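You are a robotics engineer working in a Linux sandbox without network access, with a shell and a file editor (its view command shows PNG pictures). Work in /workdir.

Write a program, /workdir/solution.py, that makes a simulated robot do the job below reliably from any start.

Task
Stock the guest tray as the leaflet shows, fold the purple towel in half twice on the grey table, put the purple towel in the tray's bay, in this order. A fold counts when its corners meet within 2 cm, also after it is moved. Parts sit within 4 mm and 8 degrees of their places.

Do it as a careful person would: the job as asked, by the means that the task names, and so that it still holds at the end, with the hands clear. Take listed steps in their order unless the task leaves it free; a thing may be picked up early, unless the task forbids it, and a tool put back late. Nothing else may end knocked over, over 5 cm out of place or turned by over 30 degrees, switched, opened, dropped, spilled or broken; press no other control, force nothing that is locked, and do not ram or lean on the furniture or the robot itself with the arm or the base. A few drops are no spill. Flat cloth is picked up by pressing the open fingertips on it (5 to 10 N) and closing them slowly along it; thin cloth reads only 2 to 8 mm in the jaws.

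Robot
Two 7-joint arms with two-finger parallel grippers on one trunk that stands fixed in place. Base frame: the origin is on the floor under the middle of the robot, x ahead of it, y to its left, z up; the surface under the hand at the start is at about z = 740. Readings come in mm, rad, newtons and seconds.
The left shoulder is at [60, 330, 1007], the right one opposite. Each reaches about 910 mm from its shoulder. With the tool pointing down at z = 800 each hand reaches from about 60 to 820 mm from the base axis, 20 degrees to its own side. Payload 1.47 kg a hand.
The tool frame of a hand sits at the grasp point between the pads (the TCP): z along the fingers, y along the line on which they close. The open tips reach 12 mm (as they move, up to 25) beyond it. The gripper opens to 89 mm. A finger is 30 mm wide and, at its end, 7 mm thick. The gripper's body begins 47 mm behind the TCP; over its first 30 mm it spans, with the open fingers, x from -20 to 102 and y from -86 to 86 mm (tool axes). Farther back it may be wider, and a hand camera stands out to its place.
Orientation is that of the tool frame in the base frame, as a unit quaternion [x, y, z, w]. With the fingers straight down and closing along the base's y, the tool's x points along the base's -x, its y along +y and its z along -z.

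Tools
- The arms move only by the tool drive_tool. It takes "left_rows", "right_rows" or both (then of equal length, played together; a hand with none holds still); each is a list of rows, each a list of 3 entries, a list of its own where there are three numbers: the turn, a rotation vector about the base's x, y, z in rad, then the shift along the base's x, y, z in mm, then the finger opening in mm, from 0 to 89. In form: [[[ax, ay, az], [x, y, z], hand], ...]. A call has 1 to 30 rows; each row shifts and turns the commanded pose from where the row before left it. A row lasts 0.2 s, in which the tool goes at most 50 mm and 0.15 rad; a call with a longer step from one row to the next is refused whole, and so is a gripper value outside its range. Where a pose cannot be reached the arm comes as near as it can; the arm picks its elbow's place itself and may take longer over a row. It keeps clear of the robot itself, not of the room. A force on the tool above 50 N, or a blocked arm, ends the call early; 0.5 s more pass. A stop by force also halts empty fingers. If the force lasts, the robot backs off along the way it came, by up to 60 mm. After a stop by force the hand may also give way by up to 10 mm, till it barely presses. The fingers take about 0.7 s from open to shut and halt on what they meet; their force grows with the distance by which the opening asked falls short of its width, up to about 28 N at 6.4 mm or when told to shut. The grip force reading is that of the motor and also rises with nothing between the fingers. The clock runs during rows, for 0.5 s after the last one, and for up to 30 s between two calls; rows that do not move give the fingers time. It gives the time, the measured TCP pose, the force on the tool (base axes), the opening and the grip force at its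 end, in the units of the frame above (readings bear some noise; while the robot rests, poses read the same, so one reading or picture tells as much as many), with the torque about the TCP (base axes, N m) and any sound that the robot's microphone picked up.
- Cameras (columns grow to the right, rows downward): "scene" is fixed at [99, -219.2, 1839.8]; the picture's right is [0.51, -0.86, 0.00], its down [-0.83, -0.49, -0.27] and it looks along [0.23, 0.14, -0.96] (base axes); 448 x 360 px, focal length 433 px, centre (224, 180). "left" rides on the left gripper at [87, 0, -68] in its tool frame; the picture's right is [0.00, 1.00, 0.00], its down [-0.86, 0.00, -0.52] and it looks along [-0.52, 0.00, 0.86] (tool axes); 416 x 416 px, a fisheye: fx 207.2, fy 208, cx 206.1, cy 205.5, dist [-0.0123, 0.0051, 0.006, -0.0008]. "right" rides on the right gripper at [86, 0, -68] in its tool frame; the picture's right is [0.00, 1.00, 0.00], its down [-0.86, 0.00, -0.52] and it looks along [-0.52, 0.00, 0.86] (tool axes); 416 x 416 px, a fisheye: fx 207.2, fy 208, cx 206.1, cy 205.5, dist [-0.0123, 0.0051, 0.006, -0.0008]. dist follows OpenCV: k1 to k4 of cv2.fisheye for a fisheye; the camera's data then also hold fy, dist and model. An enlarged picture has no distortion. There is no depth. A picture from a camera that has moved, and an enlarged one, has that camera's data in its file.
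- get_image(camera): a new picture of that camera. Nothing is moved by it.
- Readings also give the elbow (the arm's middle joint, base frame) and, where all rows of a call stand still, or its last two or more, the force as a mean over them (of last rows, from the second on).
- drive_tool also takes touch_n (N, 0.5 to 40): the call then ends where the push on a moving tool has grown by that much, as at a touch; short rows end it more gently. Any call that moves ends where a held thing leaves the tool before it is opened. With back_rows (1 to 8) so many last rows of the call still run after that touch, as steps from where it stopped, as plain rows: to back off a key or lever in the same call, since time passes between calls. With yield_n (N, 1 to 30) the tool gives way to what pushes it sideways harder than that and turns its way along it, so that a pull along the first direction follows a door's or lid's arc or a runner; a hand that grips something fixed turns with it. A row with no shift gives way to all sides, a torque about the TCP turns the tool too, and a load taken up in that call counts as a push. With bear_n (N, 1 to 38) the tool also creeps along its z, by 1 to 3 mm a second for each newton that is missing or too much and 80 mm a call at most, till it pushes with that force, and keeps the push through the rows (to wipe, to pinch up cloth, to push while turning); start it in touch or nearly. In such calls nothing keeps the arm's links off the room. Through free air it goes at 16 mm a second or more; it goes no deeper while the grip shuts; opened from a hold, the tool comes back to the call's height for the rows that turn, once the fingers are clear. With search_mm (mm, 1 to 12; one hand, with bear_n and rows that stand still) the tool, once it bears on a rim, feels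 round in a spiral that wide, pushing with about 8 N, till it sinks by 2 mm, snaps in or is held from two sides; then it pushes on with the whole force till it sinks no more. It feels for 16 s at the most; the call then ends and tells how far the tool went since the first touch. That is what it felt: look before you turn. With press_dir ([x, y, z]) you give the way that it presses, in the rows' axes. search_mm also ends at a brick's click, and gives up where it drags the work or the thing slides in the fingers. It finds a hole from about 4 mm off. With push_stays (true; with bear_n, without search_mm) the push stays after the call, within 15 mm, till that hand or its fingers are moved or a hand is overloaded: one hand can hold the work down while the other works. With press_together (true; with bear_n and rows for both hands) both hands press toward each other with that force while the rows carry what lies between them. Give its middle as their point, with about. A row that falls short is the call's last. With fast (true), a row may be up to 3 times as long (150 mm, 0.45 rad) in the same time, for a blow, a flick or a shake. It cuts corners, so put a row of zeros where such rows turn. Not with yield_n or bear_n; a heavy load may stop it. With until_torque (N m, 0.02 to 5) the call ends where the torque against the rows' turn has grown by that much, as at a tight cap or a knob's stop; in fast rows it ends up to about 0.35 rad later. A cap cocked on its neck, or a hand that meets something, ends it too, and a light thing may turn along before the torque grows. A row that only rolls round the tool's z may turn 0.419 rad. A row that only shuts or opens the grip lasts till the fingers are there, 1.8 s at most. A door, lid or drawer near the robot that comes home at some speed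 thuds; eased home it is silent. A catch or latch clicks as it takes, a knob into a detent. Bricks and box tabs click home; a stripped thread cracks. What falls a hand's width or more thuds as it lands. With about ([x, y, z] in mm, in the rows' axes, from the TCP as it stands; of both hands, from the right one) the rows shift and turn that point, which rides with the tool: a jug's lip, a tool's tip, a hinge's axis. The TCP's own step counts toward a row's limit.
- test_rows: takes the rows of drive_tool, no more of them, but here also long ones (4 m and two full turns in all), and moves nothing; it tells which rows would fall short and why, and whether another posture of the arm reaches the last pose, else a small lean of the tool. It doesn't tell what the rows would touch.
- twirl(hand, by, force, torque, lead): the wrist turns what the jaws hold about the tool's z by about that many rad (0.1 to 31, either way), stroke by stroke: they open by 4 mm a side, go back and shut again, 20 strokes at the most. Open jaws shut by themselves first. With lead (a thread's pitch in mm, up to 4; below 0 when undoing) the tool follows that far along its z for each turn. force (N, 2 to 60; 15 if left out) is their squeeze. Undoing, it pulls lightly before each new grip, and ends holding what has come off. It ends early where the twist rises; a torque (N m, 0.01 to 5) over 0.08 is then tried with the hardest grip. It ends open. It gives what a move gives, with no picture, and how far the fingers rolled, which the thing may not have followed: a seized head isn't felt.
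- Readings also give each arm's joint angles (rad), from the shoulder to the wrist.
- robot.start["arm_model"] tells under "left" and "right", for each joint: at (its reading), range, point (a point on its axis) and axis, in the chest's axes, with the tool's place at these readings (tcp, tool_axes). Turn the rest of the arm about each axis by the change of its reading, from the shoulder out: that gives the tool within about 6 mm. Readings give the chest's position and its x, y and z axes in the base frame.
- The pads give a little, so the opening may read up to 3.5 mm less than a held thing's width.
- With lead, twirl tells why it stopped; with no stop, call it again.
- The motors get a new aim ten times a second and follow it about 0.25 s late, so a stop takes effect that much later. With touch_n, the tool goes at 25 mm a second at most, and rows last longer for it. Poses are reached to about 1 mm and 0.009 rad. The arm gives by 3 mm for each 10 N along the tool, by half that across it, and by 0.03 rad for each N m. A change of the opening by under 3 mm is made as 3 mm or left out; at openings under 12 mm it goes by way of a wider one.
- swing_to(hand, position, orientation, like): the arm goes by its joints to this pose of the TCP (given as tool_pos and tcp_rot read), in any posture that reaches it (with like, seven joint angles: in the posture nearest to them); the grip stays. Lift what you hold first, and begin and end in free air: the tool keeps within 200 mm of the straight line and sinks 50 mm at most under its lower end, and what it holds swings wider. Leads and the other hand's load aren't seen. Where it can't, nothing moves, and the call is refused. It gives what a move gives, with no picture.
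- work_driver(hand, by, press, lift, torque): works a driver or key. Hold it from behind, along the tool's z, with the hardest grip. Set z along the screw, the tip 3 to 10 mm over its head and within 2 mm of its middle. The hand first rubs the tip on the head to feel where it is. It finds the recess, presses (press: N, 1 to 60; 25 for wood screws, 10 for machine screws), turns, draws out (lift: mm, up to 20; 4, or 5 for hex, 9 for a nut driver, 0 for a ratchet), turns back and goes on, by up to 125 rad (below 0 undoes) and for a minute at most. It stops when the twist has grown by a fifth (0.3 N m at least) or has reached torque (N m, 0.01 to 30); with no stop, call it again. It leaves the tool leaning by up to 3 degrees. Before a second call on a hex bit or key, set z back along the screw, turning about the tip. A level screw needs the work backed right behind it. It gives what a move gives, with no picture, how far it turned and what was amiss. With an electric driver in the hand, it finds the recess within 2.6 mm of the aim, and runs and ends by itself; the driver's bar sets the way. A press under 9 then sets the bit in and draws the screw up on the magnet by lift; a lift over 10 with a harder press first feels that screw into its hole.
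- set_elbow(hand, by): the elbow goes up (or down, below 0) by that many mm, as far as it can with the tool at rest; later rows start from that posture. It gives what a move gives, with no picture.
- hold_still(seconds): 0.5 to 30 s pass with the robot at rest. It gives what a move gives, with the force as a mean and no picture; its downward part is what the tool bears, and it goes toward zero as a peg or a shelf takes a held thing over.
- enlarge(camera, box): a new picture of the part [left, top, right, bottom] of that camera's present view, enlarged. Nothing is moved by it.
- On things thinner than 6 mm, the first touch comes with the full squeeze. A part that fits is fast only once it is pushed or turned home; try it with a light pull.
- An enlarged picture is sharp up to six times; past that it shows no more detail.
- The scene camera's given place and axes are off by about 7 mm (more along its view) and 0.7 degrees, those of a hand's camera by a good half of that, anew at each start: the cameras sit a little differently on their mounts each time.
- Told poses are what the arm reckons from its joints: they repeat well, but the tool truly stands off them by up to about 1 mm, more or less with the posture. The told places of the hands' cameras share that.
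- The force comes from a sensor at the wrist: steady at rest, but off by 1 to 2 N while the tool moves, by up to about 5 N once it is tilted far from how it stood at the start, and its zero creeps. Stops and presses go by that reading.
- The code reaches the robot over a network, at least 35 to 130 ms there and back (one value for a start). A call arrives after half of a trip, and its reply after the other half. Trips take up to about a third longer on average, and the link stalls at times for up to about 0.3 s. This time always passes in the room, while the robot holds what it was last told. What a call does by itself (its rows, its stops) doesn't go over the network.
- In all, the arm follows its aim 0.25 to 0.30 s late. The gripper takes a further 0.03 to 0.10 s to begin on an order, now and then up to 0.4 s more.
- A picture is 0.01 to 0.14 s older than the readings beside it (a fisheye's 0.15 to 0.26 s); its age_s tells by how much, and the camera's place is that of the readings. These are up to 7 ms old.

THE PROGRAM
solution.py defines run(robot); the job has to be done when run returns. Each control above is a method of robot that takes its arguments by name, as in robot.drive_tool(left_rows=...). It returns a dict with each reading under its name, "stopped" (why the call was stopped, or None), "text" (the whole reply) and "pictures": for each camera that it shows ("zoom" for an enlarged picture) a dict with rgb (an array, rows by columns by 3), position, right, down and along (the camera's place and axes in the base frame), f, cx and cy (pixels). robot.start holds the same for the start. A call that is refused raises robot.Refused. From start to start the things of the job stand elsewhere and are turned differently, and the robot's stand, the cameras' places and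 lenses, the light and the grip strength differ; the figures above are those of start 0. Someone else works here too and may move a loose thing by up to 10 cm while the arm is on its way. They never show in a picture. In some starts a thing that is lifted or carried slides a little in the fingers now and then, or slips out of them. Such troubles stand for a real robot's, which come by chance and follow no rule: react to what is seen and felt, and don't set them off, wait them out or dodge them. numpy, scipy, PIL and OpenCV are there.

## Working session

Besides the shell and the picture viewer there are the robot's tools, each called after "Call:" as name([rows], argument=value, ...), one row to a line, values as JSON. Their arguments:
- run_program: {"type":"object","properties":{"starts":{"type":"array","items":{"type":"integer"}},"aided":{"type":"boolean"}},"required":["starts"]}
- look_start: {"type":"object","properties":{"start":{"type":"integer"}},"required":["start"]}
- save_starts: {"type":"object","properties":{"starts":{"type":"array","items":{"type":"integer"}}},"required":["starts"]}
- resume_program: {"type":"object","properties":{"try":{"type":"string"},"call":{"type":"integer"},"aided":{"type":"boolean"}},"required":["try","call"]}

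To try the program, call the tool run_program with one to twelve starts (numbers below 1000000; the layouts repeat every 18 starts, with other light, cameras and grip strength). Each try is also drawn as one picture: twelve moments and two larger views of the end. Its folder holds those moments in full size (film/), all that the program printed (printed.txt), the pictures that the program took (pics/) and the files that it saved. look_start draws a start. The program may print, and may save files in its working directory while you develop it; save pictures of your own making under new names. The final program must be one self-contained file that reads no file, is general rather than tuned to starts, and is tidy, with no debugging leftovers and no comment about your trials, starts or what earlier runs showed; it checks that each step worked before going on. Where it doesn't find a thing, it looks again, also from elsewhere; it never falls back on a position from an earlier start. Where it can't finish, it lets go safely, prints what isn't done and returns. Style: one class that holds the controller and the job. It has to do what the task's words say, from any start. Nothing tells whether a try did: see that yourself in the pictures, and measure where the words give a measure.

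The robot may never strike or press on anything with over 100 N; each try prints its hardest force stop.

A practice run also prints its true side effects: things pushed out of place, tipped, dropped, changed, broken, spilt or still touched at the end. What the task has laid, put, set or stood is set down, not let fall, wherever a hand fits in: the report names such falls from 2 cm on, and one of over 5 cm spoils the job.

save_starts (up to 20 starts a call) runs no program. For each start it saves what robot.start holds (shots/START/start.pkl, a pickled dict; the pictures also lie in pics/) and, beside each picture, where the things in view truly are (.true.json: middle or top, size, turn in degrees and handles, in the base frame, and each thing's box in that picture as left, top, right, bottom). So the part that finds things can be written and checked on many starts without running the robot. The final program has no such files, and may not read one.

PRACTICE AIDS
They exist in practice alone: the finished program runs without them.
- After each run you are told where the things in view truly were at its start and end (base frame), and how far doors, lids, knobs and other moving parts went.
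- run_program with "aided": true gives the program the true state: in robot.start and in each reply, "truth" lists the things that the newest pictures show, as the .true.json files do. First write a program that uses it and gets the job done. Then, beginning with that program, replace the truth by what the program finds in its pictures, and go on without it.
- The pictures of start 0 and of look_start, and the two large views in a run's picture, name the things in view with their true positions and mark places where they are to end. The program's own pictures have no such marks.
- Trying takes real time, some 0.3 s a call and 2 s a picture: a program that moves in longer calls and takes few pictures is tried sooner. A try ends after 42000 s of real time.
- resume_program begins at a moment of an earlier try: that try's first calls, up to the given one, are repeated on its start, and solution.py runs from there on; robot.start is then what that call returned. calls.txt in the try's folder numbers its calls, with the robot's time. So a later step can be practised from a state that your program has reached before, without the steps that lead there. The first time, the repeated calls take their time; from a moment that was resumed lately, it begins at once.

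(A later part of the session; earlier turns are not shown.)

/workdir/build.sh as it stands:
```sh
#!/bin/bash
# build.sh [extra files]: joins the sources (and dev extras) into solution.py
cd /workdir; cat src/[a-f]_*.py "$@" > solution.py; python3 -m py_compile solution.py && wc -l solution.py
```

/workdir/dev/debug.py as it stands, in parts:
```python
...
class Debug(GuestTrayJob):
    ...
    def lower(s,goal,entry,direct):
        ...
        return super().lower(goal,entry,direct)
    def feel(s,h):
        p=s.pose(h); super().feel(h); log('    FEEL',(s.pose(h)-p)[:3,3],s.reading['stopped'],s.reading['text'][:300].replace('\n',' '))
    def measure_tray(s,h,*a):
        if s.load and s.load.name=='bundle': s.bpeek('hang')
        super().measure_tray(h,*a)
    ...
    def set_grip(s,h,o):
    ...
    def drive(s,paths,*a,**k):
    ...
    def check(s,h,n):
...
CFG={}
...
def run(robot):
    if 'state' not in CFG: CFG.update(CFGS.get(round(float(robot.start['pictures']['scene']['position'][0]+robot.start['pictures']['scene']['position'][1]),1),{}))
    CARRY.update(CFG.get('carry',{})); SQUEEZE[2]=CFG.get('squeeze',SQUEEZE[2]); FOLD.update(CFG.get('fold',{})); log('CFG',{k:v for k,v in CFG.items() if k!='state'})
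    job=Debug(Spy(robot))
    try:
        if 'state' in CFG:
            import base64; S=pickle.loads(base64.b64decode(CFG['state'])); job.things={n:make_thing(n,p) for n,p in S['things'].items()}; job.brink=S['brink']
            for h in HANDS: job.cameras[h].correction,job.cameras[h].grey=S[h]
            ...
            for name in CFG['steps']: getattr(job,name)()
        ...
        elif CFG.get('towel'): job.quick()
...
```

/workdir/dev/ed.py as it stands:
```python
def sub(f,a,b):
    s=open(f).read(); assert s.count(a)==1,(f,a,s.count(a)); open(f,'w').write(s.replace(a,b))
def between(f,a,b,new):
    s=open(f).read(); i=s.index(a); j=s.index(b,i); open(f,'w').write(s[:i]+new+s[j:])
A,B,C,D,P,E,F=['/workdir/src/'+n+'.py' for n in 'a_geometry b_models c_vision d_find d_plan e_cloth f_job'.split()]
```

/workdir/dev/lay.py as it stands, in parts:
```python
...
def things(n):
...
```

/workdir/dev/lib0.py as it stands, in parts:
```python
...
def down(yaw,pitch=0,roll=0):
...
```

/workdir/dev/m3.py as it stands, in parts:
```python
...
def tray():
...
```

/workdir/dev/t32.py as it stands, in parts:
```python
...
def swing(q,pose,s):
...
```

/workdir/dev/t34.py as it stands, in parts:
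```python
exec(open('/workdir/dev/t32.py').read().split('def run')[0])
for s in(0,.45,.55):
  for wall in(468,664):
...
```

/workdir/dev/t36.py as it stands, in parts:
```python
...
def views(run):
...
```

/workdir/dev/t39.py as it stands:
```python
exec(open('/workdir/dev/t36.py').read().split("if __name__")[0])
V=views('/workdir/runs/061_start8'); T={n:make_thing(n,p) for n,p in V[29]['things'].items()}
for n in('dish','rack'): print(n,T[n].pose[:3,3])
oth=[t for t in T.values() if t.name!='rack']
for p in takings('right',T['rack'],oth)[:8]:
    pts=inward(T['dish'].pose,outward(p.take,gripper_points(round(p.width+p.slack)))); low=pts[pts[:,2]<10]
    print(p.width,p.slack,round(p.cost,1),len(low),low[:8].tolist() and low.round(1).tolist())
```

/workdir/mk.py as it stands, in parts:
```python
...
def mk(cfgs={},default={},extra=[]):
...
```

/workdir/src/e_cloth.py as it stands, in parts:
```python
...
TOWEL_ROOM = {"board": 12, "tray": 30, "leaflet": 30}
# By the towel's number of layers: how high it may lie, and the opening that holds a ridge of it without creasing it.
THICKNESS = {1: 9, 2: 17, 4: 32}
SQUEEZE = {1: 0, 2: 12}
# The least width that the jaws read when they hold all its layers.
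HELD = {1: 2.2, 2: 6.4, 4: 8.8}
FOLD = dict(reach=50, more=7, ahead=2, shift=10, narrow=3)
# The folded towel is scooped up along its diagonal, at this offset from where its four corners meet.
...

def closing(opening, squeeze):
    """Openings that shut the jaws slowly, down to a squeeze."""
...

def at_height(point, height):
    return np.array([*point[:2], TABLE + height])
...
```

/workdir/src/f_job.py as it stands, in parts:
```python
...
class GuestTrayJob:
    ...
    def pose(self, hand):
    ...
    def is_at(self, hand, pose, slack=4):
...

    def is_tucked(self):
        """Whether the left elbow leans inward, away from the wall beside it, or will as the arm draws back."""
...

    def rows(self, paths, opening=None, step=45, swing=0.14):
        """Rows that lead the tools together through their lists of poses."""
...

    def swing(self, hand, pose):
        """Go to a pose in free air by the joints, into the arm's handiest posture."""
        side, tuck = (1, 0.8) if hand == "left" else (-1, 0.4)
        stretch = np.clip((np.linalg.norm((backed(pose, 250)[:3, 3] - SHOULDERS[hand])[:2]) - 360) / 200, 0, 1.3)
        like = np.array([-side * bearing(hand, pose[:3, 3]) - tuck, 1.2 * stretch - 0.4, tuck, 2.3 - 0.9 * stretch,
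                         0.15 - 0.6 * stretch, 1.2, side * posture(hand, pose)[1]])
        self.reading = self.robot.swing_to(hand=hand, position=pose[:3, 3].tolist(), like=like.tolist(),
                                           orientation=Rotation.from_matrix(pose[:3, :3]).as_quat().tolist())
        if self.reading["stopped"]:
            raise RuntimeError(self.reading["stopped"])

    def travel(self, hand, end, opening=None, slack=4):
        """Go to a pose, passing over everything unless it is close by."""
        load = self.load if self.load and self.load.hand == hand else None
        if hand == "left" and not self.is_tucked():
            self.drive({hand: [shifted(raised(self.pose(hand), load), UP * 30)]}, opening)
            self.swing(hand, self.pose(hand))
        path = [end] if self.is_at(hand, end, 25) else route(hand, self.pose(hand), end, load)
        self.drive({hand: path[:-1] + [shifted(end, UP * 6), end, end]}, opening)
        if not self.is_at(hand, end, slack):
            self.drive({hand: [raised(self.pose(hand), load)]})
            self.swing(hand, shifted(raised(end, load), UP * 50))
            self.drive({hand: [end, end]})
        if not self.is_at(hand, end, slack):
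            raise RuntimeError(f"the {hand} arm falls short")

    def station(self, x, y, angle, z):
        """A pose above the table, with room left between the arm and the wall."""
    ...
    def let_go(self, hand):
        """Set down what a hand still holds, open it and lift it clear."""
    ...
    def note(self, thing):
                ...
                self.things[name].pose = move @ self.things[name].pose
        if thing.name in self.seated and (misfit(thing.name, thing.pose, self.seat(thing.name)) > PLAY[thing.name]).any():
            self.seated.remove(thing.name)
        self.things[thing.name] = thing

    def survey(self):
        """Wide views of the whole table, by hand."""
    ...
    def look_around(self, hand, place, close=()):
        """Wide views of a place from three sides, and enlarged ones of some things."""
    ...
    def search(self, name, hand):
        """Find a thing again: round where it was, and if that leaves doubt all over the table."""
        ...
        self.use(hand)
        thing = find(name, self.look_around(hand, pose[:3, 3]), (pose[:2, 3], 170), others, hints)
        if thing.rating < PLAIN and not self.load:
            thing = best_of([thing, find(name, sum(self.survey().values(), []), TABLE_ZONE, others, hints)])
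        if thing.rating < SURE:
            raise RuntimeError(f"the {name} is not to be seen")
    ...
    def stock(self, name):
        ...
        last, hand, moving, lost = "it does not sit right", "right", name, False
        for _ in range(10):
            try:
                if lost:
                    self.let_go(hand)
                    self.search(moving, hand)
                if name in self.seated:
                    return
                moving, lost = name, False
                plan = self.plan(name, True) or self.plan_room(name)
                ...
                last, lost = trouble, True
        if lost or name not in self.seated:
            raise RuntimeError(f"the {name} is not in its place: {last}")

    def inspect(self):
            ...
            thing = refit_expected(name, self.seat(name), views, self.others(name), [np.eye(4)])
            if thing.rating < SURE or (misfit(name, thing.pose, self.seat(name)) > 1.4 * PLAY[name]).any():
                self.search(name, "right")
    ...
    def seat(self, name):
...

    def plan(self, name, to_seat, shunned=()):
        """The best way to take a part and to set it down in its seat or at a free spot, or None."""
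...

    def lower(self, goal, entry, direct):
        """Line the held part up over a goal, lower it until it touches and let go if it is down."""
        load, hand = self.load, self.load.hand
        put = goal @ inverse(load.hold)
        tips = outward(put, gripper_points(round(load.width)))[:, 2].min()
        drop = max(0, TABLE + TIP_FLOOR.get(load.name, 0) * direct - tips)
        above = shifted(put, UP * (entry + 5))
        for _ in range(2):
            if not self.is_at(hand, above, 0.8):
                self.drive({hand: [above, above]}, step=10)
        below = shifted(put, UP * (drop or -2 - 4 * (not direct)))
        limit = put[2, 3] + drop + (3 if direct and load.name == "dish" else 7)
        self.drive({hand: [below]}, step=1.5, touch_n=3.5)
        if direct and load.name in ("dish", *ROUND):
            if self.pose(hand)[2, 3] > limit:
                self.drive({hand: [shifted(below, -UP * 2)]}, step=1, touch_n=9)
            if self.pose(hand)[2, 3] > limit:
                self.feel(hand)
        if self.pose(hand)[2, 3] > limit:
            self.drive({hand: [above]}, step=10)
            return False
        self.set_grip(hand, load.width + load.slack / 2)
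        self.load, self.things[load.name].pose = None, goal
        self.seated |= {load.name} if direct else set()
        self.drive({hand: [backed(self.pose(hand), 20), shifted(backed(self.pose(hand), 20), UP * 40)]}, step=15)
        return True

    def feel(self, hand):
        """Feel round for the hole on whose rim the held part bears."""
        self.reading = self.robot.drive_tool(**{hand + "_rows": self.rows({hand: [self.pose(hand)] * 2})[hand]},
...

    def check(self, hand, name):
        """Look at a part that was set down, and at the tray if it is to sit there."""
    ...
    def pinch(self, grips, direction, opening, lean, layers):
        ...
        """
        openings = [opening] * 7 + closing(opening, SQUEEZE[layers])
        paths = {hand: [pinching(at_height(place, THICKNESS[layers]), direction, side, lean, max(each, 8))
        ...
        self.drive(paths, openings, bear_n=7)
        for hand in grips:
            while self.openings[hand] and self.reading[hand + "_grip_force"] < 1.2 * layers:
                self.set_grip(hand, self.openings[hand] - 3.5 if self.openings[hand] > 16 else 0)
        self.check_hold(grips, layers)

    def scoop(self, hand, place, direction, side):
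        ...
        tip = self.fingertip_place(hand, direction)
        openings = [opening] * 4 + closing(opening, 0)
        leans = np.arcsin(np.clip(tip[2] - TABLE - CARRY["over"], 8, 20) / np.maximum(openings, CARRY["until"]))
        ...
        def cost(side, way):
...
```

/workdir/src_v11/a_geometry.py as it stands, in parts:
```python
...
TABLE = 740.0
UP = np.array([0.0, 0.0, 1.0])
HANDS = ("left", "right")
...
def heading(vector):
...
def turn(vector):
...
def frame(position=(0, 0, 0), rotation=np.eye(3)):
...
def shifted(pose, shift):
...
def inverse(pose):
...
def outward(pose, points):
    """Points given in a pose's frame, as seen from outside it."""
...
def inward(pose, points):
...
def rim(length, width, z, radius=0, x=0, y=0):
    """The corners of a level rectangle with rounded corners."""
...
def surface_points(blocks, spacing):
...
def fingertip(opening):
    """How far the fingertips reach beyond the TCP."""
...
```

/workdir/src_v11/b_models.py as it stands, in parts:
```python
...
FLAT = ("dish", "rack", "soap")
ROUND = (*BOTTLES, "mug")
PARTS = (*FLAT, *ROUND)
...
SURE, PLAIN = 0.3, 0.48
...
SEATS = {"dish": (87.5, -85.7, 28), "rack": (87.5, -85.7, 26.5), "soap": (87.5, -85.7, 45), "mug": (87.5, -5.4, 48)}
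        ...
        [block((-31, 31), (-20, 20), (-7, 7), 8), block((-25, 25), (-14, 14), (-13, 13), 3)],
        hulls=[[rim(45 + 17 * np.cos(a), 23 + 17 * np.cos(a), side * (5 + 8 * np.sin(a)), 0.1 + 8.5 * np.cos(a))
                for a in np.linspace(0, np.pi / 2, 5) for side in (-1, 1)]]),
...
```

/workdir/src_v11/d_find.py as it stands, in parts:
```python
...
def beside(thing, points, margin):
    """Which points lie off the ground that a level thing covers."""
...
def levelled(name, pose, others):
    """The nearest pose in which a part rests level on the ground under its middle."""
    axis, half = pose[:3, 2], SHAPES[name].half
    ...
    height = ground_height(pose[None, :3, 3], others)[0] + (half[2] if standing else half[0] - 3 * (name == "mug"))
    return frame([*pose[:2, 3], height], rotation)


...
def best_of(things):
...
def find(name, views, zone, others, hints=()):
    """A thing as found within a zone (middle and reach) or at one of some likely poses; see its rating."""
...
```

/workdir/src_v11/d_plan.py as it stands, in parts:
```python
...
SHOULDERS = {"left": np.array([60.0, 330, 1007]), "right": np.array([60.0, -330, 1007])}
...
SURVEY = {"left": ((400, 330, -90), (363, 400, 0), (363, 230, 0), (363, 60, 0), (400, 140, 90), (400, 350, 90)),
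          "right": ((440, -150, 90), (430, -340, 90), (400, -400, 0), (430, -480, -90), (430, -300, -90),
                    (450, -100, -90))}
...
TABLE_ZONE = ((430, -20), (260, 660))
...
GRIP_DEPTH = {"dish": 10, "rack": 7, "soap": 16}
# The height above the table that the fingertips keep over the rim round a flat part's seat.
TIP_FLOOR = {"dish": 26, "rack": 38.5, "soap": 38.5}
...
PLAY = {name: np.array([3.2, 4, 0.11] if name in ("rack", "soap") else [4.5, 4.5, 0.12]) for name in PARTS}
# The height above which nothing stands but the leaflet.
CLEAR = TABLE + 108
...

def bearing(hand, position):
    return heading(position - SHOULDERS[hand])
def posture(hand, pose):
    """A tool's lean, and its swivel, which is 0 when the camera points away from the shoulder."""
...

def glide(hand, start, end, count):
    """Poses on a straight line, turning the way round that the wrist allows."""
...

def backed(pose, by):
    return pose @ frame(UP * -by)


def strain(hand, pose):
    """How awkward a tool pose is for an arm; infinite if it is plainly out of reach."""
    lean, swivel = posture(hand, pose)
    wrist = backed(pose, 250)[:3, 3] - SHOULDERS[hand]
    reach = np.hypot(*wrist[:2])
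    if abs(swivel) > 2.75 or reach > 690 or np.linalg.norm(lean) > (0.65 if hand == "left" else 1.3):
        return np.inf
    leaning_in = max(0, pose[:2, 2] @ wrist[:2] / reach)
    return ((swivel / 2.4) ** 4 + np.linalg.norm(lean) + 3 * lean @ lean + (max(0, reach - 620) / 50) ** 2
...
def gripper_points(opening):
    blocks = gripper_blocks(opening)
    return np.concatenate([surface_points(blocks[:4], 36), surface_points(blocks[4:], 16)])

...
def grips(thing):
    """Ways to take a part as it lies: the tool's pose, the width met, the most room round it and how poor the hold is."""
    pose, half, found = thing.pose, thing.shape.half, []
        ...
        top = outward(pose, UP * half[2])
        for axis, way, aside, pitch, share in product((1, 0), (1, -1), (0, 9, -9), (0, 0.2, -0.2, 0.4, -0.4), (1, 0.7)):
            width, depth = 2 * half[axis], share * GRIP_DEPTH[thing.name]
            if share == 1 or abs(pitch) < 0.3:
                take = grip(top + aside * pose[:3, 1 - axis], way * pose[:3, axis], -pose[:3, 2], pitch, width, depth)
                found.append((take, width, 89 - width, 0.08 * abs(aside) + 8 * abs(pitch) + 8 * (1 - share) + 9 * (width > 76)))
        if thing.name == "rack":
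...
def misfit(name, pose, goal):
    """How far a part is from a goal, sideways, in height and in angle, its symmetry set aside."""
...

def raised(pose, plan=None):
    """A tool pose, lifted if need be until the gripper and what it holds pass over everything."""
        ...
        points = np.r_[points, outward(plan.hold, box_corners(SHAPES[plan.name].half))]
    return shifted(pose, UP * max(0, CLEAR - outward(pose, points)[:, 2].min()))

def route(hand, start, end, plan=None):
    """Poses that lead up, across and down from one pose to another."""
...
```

```bash
cd /workdir; for f in runs/0{46,53,54,55,56,58,59,61}_*/out.txt; do awk -v f=$f '/fold_towel|fold_near/{on=1} /^ *(fold_near|fold_left|carry_towel|release|pinch|look_at_towel|inspect)/{st=$1} on&&/TROUBLE/{print substr(f,6,12),st,$0}' $f | cut -c1-150; done; python3 dev/ft.py 061 | tail -60
```

```text
053_start11/ pinch   !! TROUBLE RuntimeError('the towel is not between the fingers')
053_start14/ pinch   !! TROUBLE RuntimeError('the towel has moved')
054_start10/ pinch   !! TROUBLE RuntimeError('stopped in row 5 (right hand): the held thing left the tool; the commanded pose is now the measured one'
054_start12/ pinch   !! TROUBLE RuntimeError('the towel has moved')
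056_start10/ pinch   !! TROUBLE RuntimeError('stopped in row 5 (right hand): the held thing left the tool; the commanded pose is now the measured one'
056_start15/ pinch   !! TROUBLE RuntimeError('the towel is not between the fingers')
056_start15/ pinch   !! TROUBLE RuntimeError('the towel is not between the fingers')
056_start15/ pinch   !! TROUBLE RuntimeError('the towel is not between the fingers')
056_start15/ pinch   !! TROUBLE RuntimeError('the towel is not between the fingers')
056_start15/ pinch   !! TROUBLE RuntimeError('the towel is not between the fingers')
056_start15/ pinch   !! TROUBLE RuntimeError('the towel is not folded: the towel is not between the fingers')
058_start1/o look_at_towel   !! TROUBLE RuntimeError('the towel is not between the fingers')
058_start10/ pinch   !! TROUBLE RuntimeError('stopped in row 8 (right hand): the held thing left the tool; the commanded pose is now the measured one'
058_start10/ look_at_towel   !! TROUBLE RuntimeError('the towel is not between the fingers')
058_start11/ look_at_towel   !! TROUBLE RuntimeError('the towel is not between the fingers')
058_start12/ look_at_towel   !! TROUBLE RuntimeError('the towel is not between the fingers')
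058_start14/ look_at_towel   !! TROUBLE RuntimeError('the towel is not between the fingers')
058_start2/o look_at_towel   !! TROUBLE RuntimeError('the towel is not between the fingers')
058_start35/ look_at_towel   !! TROUBLE RuntimeError('the towel is not between the fingers')
059_start8/o pinch   !! TROUBLE RuntimeError('stopped in row 6 (right hand): the held thing left the tool; the commanded pose is now the measured one'
061_start2/o pinch   !! TROUBLE RuntimeError('stopped in row 5 (right hand): the held thing left the tool; the commanded pose is now the measured one'
061_start3/o fold_near   !! TROUBLE RuntimeError('stopped in row 13 (left hand): the arm was blocked (forearm on something outside); the commanded pos
061_start3/o fold_near   !! TROUBLE RuntimeError('stopped in row 13 (left hand): the arm was blocked (forearm on something outside); the commanded pos
061_start3/o fold_left   !! TROUBLE RuntimeError('stopped in row 12 (left hand): the arm was blocked (forearm on something outside); the commanded pos
061_start3/o fold_left   !! TROUBLE RuntimeError('stopped in row 12 (left hand): the arm was blocked (forearm on something outside); the commanded pos
061_start3/o fold_left   !! TROUBLE RuntimeError('stopped in row 13 (left hand): the arm was blocked (forearm on something outside); the commanded pos
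061_start3/o fold_left   !! TROUBLE RuntimeError('stopped in row 13 (left hand): the arm was blocked (forearm on something outside); the commanded pos
061_start3/o fold_left   !! TROUBLE RuntimeError('stopped in row 12 (left hand): the arm was blocked (forearm on something outside); the commanded pos
061_start3/o look_at_towel   !! TROUBLE RuntimeError('stopped in row 13 (left hand): the arm was blocked (forearm on something outside); the commanded
061_start3/o carry_towel   !! TROUBLE RuntimeError('stopped in row 13 (left hand): the arm was blocked (forearm on something outside); the commanded p
061_start3/o carry_towel   !! TROUBLE RuntimeError('stopped in row 13 (left hand): the arm was blocked (forearm on something outside); the commanded p
061_start3/o look_at_towel   !! TROUBLE RuntimeError('the towel is not stowed: stopped in row 13 (left hand): the arm was blocked (forearm on somethin
061_start7/o pinch   !! TROUBLE RuntimeError('stopped in row 6 (right hand): the held thing left the tool; the commanded pose is now the measured one'
061_start9/o pinch   !! TROUBLE RuntimeError('stopped in row 6 (right hand): the held thing left the tool; the commanded pose is now the measured one'
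061   0  y   2 sz251 e7.1 L  8 R 14 t16 8.0,27.5,773|7.2,25.1,792 >   4,  7, 6   7, 14,11  10,  4,26 S 16
061   2  y -69 sz250 e6.7 L  6 R  9 t16 14.0,12.1,770|13.2,7.6,794 >   0,  7, 8  10, 14,13  10,  1,27 S 18
061   3  y   3 sz251 e6.6 L  8 R 13 t16 8.0,25.9,772|7.2,24.1,794 >   4,  7, 7   7, 13,13   9,  1,27 S 16
061   4  y  -9 sz253 e8.4 L  9 R 15 t23 14.4,9.0,770|12.0,2.8,793 >   8,  8, 6  12, 15,10  10,  7,27 S 20
061   6  y-151 sz256 e9.4 L 11 R 17 t20 8.0,24.9,772|7.2,21.8,793 >   2, 11, 6   4, 19,10  14, 15,27 S 21
061   7  y  -6 sz253 e9. L  9 R 14 t16 13.7,7.5,770|11.7,1.8,795 >   5,  9, 8  13, 16,12  18,  8,28 S 21
061   9  y -24 sz252 e5.3 L  6 R  7 t16 14.0,7.4,771|12.0,1.7,794 >   3,  6, 8  11, 12,14  10, -1,27 S 17
061  11  y -44 sz250 e9.6 L  8 R 12 t19 8.4,24.9,771|7.1,22.4,793 >   2,  8, 7   7, 16,13  10,  5,26 S 18
061  15  y  93 sz249 e4.2 L  5 R 11 t17 11.9,26.5,772|11.6,25.1,794 >   2,  6, 8  11, 11,14   8, -2,27 S 16
061  17  y -82 sz251 e7.4 L  8 R 14 t18 14.0,7.0,770|11.5,1.6,794 >   3,  8, 8   9, 14,13  14,  4,27 S 17
```

```bash
cd /workdir; cat > /tmp/e1.py <<'E'
exec(open('/workdir/dev/ed.py').read())
# left arm
between(F,'    def is_tucked(self):','    def rows(','')
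between(F,'    def swing(self, hand, pose):','    def station(','''    def swing(self, hand, pose):
        """Go to a pose in free air by the joints, into the arm's handiest posture."""
        self.reading = self.robot.swing_to(hand=hand, position=pose[:3, 3].tolist(), like=handy_joints(hand, pose),
                                           orientation=Rotation.from_matrix(pose[:3, :3]).as_quat().tolist())
        if self.reading["stopped"]:
            raise RuntimeError(self.reading["stopped"])

    def travel(self, hand, end, opening=None, slack=4):
        """Go to a pose, passing over everything unless it is close by.

        The left arm crosses by its joints, which keeps its elbow off the wall; the right one only if it must.
        """
        load = self.load if self.load and self.load.hand == hand else None
        landing = [shifted(end, UP * 6), end, end]
        if self.is_at(hand, end, max(25, slack)):
            self.drive({hand: landing}, opening)
        elif hand == "right":
            self.drive({hand: route(hand, self.pose(hand), end, load)[:-1] + landing}, opening)
        if not self.is_at(hand, end, slack):
            self.drive({hand: [raised(self.pose(hand), load, 50)]}, opening)
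            self.swing(hand, raised(end, load, 50))
            self.drive({hand: landing})
        if not self.is_at(hand, end, slack):
            raise RuntimeError(f"the {hand} arm falls short")

''')
sub(P,'''def glide(hand, start, end, count):''','''def wrist_offset(hand, pose):
    """Where the wrist stands from the shoulder, seen from above."""
    return (backed(pose, 250)[:3, 3] - SHOULDERS[hand])[:2]


def handy_joints(hand, pose):
    """Joint angles near the best posture for a tool pose; the left elbow leans inward, away from the wall."""
    aim, swivel = bearing(hand, pose[:3, 3]), posture(hand, pose)[1]
    stretch = np.clip((np.linalg.norm(wrist_offset(hand, pose)) - 360) / 200, -0.5 * (hand == "left"), 1.3)
    if hand == "left":
        forward, sideways = 0.75 * stretch - 0.25, 0.7
        roll = np.arctan2(sideways, -forward)
        angles = [-aim - roll, -np.hypot(forward, sideways), roll, 2.3 - 0.9 * stretch, sideways, 1.2, swivel]
    else:
        angles = [aim - 0.4, 1.2 * stretch - 0.4, 0.4, 2.3 - 0.9 * stretch, 0.15 - 0.6 * stretch, 1.2, -swivel]
    return [float(angle) for angle in angles]


def glide(hand, start, end, count):''')
sub(P,'''    wrist = backed(pose, 250)[:3, 3] - SHOULDERS[hand]
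    reach = np.hypot(*wrist[:2])''','''    wrist = wrist_offset(hand, pose)
    reach = np.linalg.norm(wrist)''')
sub(P,'pose[:2, 2] @ wrist[:2] / reach','pose[:2, 2] @ wrist / reach')
sub(P,'''def backed(pose, by):
    return pose @ frame(UP * -by)


''','')
sub(P,'''def bearing(hand, position):''','''def backed(pose, by):
    return pose @ frame(UP * -by)


def bearing(hand, position):''')
sub(P,'def raised(pose, plan=None):','def raised(pose, plan=None, spare=0):')
sub(P,'max(0, CLEAR - outward','max(0, CLEAR + spare - outward')
# finger points
sub(P,'''    return np.concatenate([surface_points(blocks[:4], 36), surface_points(blocks[4:], 16)])''',
'''    tips = list(product(range(-12, 13, 4), (-opening / 2 - 4, opening / 2 + 4), [fingertip(opening)]))
    return np.concatenate([surface_points(blocks[:4], 36), surface_points(blocks[4:], 16), tips])''')
# grips
sub(P,'''# The height above the table that the fingertips keep''','''# How much poorer the hold is on a flat part's ends than on its long sides.
END_GRIP_COST = {"dish": 9, "rack": 5, "soap": 1.5}
# The height above the table that the fingertips keep''')
sub(P,'''        for axis, way, aside, pitch, share in product((1, 0), (1, -1), (0, 9, -9), (0, 0.2, -0.2, 0.4, -0.4), (1, 0.7)):
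''','''        pitches = (0, 0.2, -0.2, 0.4, -0.4)
        for axis, way, aside, pitch, share in product((1, 0), (1, -1), (0, 9, -9), pitches, (1, 0.7)):
''')
sub(P,'''                found.append((take, width, 89 - width, 0.08 * abs(aside) + 8 * abs(pitch) + 8 * (1 - share) + 9 * (width > 76)))''',
'''                cost = 0.08 * abs(aside) + 8 * abs(pitch) + 8 * (1 - share) + END_GRIP_COST[thing.name] * (axis == 0)
                found.append((take, width, 89 - width, cost))''')
sub(P,'''    """Ways to take a part as it lies: the tool's pose, the width met, the most room round it and how poor the hold is."""''',
'''    """Ways to take a part as it lies: the tool's pose, the width met, the most room round it and a cost."""''')
sub(P,'''# The height above which nothing stands''','''# Where a part that meets the rim of its seat is tried, along the closing line and across it.
NUDGES = ((0, 0, 0), (1.9, 0, 0), (-1.9, 0, 0), (0, 1.9, 0), (0, -1.9, 0))
# The height above which nothing stands''')
# soap model
sub(B,'rim(45 + 17 * np.cos(a), 23 + 17 * np.cos(a), side * (5 + 8 * np.sin(a)), 0.1 + 8.5 * np.cos(a))','rim(45.5 + 17 * np.cos(a), 23.5 + 17 * np.cos(a), side * (5 + 8.25 * np.sin(a)), 0.1 + 8.5 * np.cos(a))')
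# levelled in seat
sub(D,'''    return frame([*pose[:2, 3], height], rotation)
''','''    for tray in (thing for thing in others if thing.name == "tray" and name in FLAT):
        if np.linalg.norm((inward(tray.pose, pose[:3, 3]) - SEATS[name])[:2]) < 7:
            height = TABLE + SEATS[name][2]
    return frame([*pose[:2, 3], height], rotation)
''')
sub(D,'rests level on the ground under its middle."""','rests level on the ground under its middle, or in its seat."""')
# lower
between(F,'    def lower(self, goal, entry, direct):','    def check(self, hand, name):','''    def lower(self, goal, entry, direct):
        """Lower the held part to a goal until it touches, and let go if it is down."""
        load, hand = self.load, self.load.hand
        put = goal @ inverse(load.hold)
        tips = outward(put, gripper_points(round(load.width)))[:, 2].min()
        drop = max(0, TABLE + TIP_FLOOR.get(load.name, 0) * direct - tips)
        limit = put[2, 3] + drop + (3 if direct and load.name == "dish" else 7)
        snug = direct and load.name in ("dish", *ROUND)
        for nudge in NUDGES if snug else NUDGES[:1]:
            aim = shifted(put, turn(UP * heading(put[:3, 1])) @ nudge)
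            above, below = shifted(aim, UP * (entry + 5)), shifted(aim, UP * (drop or -2 - 4 * (not direct)))
            for _ in range(2):
                if not self.is_at(hand, above, 0.8):
                    self.drive({hand: [above, above]}, step=10)
            self.drive({hand: [below]}, step=1.5, touch_n=3.5)
            if snug and self.pose(hand)[2, 3] > limit:
                self.drive({hand: [shifted(below, -UP * 2)]}, step=1, touch_n=7)
            if self.pose(hand)[2, 3] <= limit:
                break
            self.drive({hand: [above]}, step=10)
        else:
            return False
        self.set_grip(hand, load.width + load.slack / 2)
        self.load, self.things[load.name].pose = None, goal
        self.seated |= {load.name} if direct else set()
        self.drive({hand: [backed(self.pose(hand), 20), shifted(backed(self.pose(hand), 20), UP * 40)]}, step=15)
        return True

''')
# seating
sub(F,'''        if thing.name in self.seated and (misfit(thing.name, thing.pose, self.seat(thing.name)) > PLAY[thing.name]).any():
            self.seated.remove(thing.name)
''','''        if thing.name in self.seated and not self.sits(thing):
            self.seated.remove(thing.name)
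''')
sub(F,'''        for _ in range(10):
            try:
                if lost:
                    self.let_go(hand)
                    self.search(moving, hand)
                if name in self.seated:
                    return
''','''        for attempt in range(11):
            try:
                if lost:
                    self.let_go(hand)
                    self.search(moving, hand)
                if name in self.seated or self.sits(self.things[name], min(1 + attempt / 15, LENIENCE)):
                    return self.seated.add(name)
''')
sub(F,'''        if lost or name not in self.seated:
            raise RuntimeError(f"the {name} is not in its place: {last}")''','''        if lost or name not in self.seated:
            raise RuntimeError(f"the {name} is not in its place: {last}")''')
sub(F,'''            if thing.rating < SURE or (misfit(name, thing.pose, self.seat(name)) > 1.4 * PLAY[name]).any():''','''            if thing.rating < SURE or not self.sits(thing, LENIENCE):''')
sub(F,'''    def plan(self, name, to_seat''','''    def sits(self, thing, lenience=1.0):
        return (misfit(thing.name, thing.pose, self.seat(thing.name)) <= lenience * PLAY[thing.name]).all()

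    def plan(self, name, to_seat''')
sub(P,'''# Where a part that meets the rim''','''# How much more is allowed before a part that has been put right is handled again.
LENIENCE = 1.35
# Where a part that meets the rim''')
sub(F,'''        thing = find(name, self.look_around(hand, pose[:3, 3]), (pose[:2, 3], 170), others, hints)
        if thing.rating < PLAIN and not self.load:
            thing = best_of([thing, find(name, sum(self.survey().values(), []), TABLE_ZONE, others, hints)])
''','''        views = self.look_around(hand, pose[:3, 3])
        thing = find(name, views, (pose[:2, 3], 170), others, hints)
        if thing.rating < PLAIN and not self.load:
            thing = best_of([thing, find(name, sum(self.survey().values(), []), TABLE_ZONE, others, hints)])
        elif name in PARTS and not beside(self.things["tray"], thing.pose[:3, 3], 0):
            self.measure_tray(hand, "tray", views, SURE)
''')
# squeeze
sub(F,'closing(opening, SQUEEZE[layers])','closing(opening)')
sub(F,'closing(opening, 0)','closing(opening)')
sub(F,'''        for hand in grips:
            while self.openings[hand] and self.reading[hand + "_grip_force"] < 1.2 * layers:
                self.set_grip(hand, self.openings[hand] - 3.5 if self.openings[hand] > 16 else 0)
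''','')
between(E,'def closing(','def at_height','''def closing(opening):
    """Openings that shut the jaws slowly."""
    return [*np.arange(11.4, opening - 3, 3.4)[::-1], 0, 0]


''')
sub(E,'''# By the towel's number of layers: how high it may lie, and the opening that holds a ridge of it without creasing it.''','''# By the towel's number of layers: how high it may lie.''')
sub(E,'SQUEEZE = {1: 0, 2: 12}\n','')
sub(E,'FOLD = dict(reach=50, more=7, ahead=2, shift=10, narrow=3)','FOLD = dict(reach=50, more=6, ahead=-1, shift=8.5, narrow=4)')
G='/workdir/dev/debug.py'
sub(G," SQUEEZE[2]=CFG.get('squeeze',SQUEEZE[2]);",'')
between(G,'    def feel(s,h):','    def measure_tray','')
E
python3 /tmp/e1.py && ./build.sh && sed -i 's/for s in(0,.45,.55):/for s in(.7,):/' dev/t34.py && python3 dev/t34.py; python3 dev/t39.py
```

```text
1686 solution.py
survey 0.7 468
   [-1.06 -0.71  0.93  2.5   0.6   1.19 -2.08] [  14.  164. 1250.  287.  398.  166.] 287
   [-1.25 -1.1   0.97  2.57  0.83  1.46 -0.78] [  23.   82. 1167.  162.  370.  247.] 279
   [-1.06 -1.22  1.04  2.5   0.94  1.58 -0.52] [ -31.   76. 1134.  153.  296.  269.] 159
   [-0.97 -1.27  1.19  2.22  1.1   1.67 -0.13] [ -56.   77. 1113.  143.  170.  266.] 153
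   [-1.21 -1.43  1.13  2.26  1.17  1.81  1.16] [   4.   45. 1070.   85.  220.  277.] 139
   [-1.52 -1.29  1.08  2.43  1.02  1.66  0.67] [  93.   53. 1112.   94.  352.  277.] 94
survey 0.7 664
   [-1.06 -0.71  0.93  2.5   0.6   1.19 -2.08] [  14.  164. 1250.  287.  398.  166.] 287
   [-1.4  -0.99  0.96  2.55  0.77  1.38 -0.92] [  63.   98. 1193.  179.  413.  227.] 280
   [-1.06 -1.22  1.04  2.5   0.94  1.58 -0.52] [ -31.   76. 1134.  153.  296.  269.] 172
   [-0.97 -1.27  1.19  2.22  1.1   1.67 -0.13] [ -56.   77. 1113.  142.  170.  266.] 153
   [-1.21 -1.43  1.13  2.26  1.17  1.81  1.16] [   4.   44. 1070.   85.  219.  277.] 138
   [-1.55 -1.28  1.08  2.43  1.01  1.64  0.64] [ 101.   56. 1116.   96.  360.  276.] 96
fold [-2.09 -0.84  2.27  1.76  0.79  0.94  1.41] [ 215.  142. 1178.  257.  256.  130.] 290
     [-0.53 -0.41  1.36  2.82  0.8   0.47  1.67] [  -5.  232. 1280.  327.  277.  118.] 361
fold [-1.93 -0.8   2.23  1.85  0.8   0.91  1.49] [ 180.  125. 1187.  234.  214.  136.] 276
     [-0.4  -0.48  1.44  2.79  0.86  0.52  1.83] [ -39.  232. 1270.  301.  236.  139.] 339
fold [-2.05 -0.92  2.34  1.54  0.74  1.    1.64] [ 212.  121. 1155.  227.  165.  113.] 260
     [-0.97 -0.27  1.91  2.59  0.42  0.43  2.15] [  46.  223. 1285.  307.  182.   77.] 351
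dish [ 517.2 -233.9  768.6]
rack [ 520.7 -233.7  768. ]
30 3.5 12.6 46 [[-15.9, -2.2, 10.0], [-15.9, -10.2, 9.7], [-21.9, -12.2, 9.6], [-23.9, -6.3, 9.8], [-15.9, 14.1, 0.6], [-15.9, 6.1, 0.3], [-15.9, -1.9, -0.0], [-15.8, -9.9, -0.3], [-21.8, -11.9, -0.4], [-23.8, -5.9, -0.2], [-23.9, 2.1, 0.1], [-23.9, 10.1, 0.4], [-23.9, 18.1, 0.7], [-15.9, -2.2, 10.0], [-15.9, -10.2, 9.7], [-21.9, -12.2, 9.6], [-27.9, -10.3, 9.6], [-27.9, -2.3, 9.9], [26.1, -10.0, 10.0], [20.1, -12.1, 9.9], [26.1, 14.3, 0.8], [26.1, 6.3, 0.6], [26.1, -1.7, 0.3], [26.2, -9.7, -0.0], [20.2, -11.7, -0.1], [18.2, -5.7, 0.1], [18.1, 2.3, 0.4], [18.1, 10.3, 0.6], [18.1, 18.3, 0.9], [30.1, -10.0, 10.0], [24.1, -12.1, 9.9], [18.1, -10.1, 9.9], [-19.8, -8.9, -0.3], [22.2, -8.7, -0.0], [-19.8, -4.9, -0.1], [22.2, -4.7, 0.1], [-19.9, -0.9, 0.0], [22.1, -0.7, 0.3], [-19.9, 3.1, 0.2], [22.1, 3.3, 0.4], [-19.9, 7.1, 0.3], [22.1, 7.3, 0.6], [-19.9, 11.1, 0.4], [22.1, 11.3, 0.7], [-19.9, 15.1, 0.6], [22.1, 15.3, 0.8]]
```

```bash
cd /workdir; cat > /tmp/e2.py <<'E'
exec(open('/workdir/dev/ed.py').read())
between(F,'''        for hand in HANDS:
            self.travel(hand, self.station(*SURVEY[hand][0], 935), 89)''','''            for hand in HANDS:
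                views[hand].append''','''        for stations in zip(*SURVEY.values()):
            for hand, station in zip(HANDS, stations):
                self.travel(hand, self.station(*station, 935), 89, 10)
''')
E
python3 /tmp/e2.py; sed -n '/def survey/,/return views/p' src/f_job.py; python3 -c "
import mk; mk.mk()"
```

```text
    def survey(self):
        """Wide views of the whole table, by hand."""
        views = {hand: [] for hand in HANDS}
        for stations in zip(*SURVEY.values()):
            for hand, station in zip(HANDS, stations):
                self.travel(hand, self.station(*station, 935), 89, 10)
            for hand in HANDS:
                views[hand].append(self.look(hand))
        return views
1854 solution.py
[]
```

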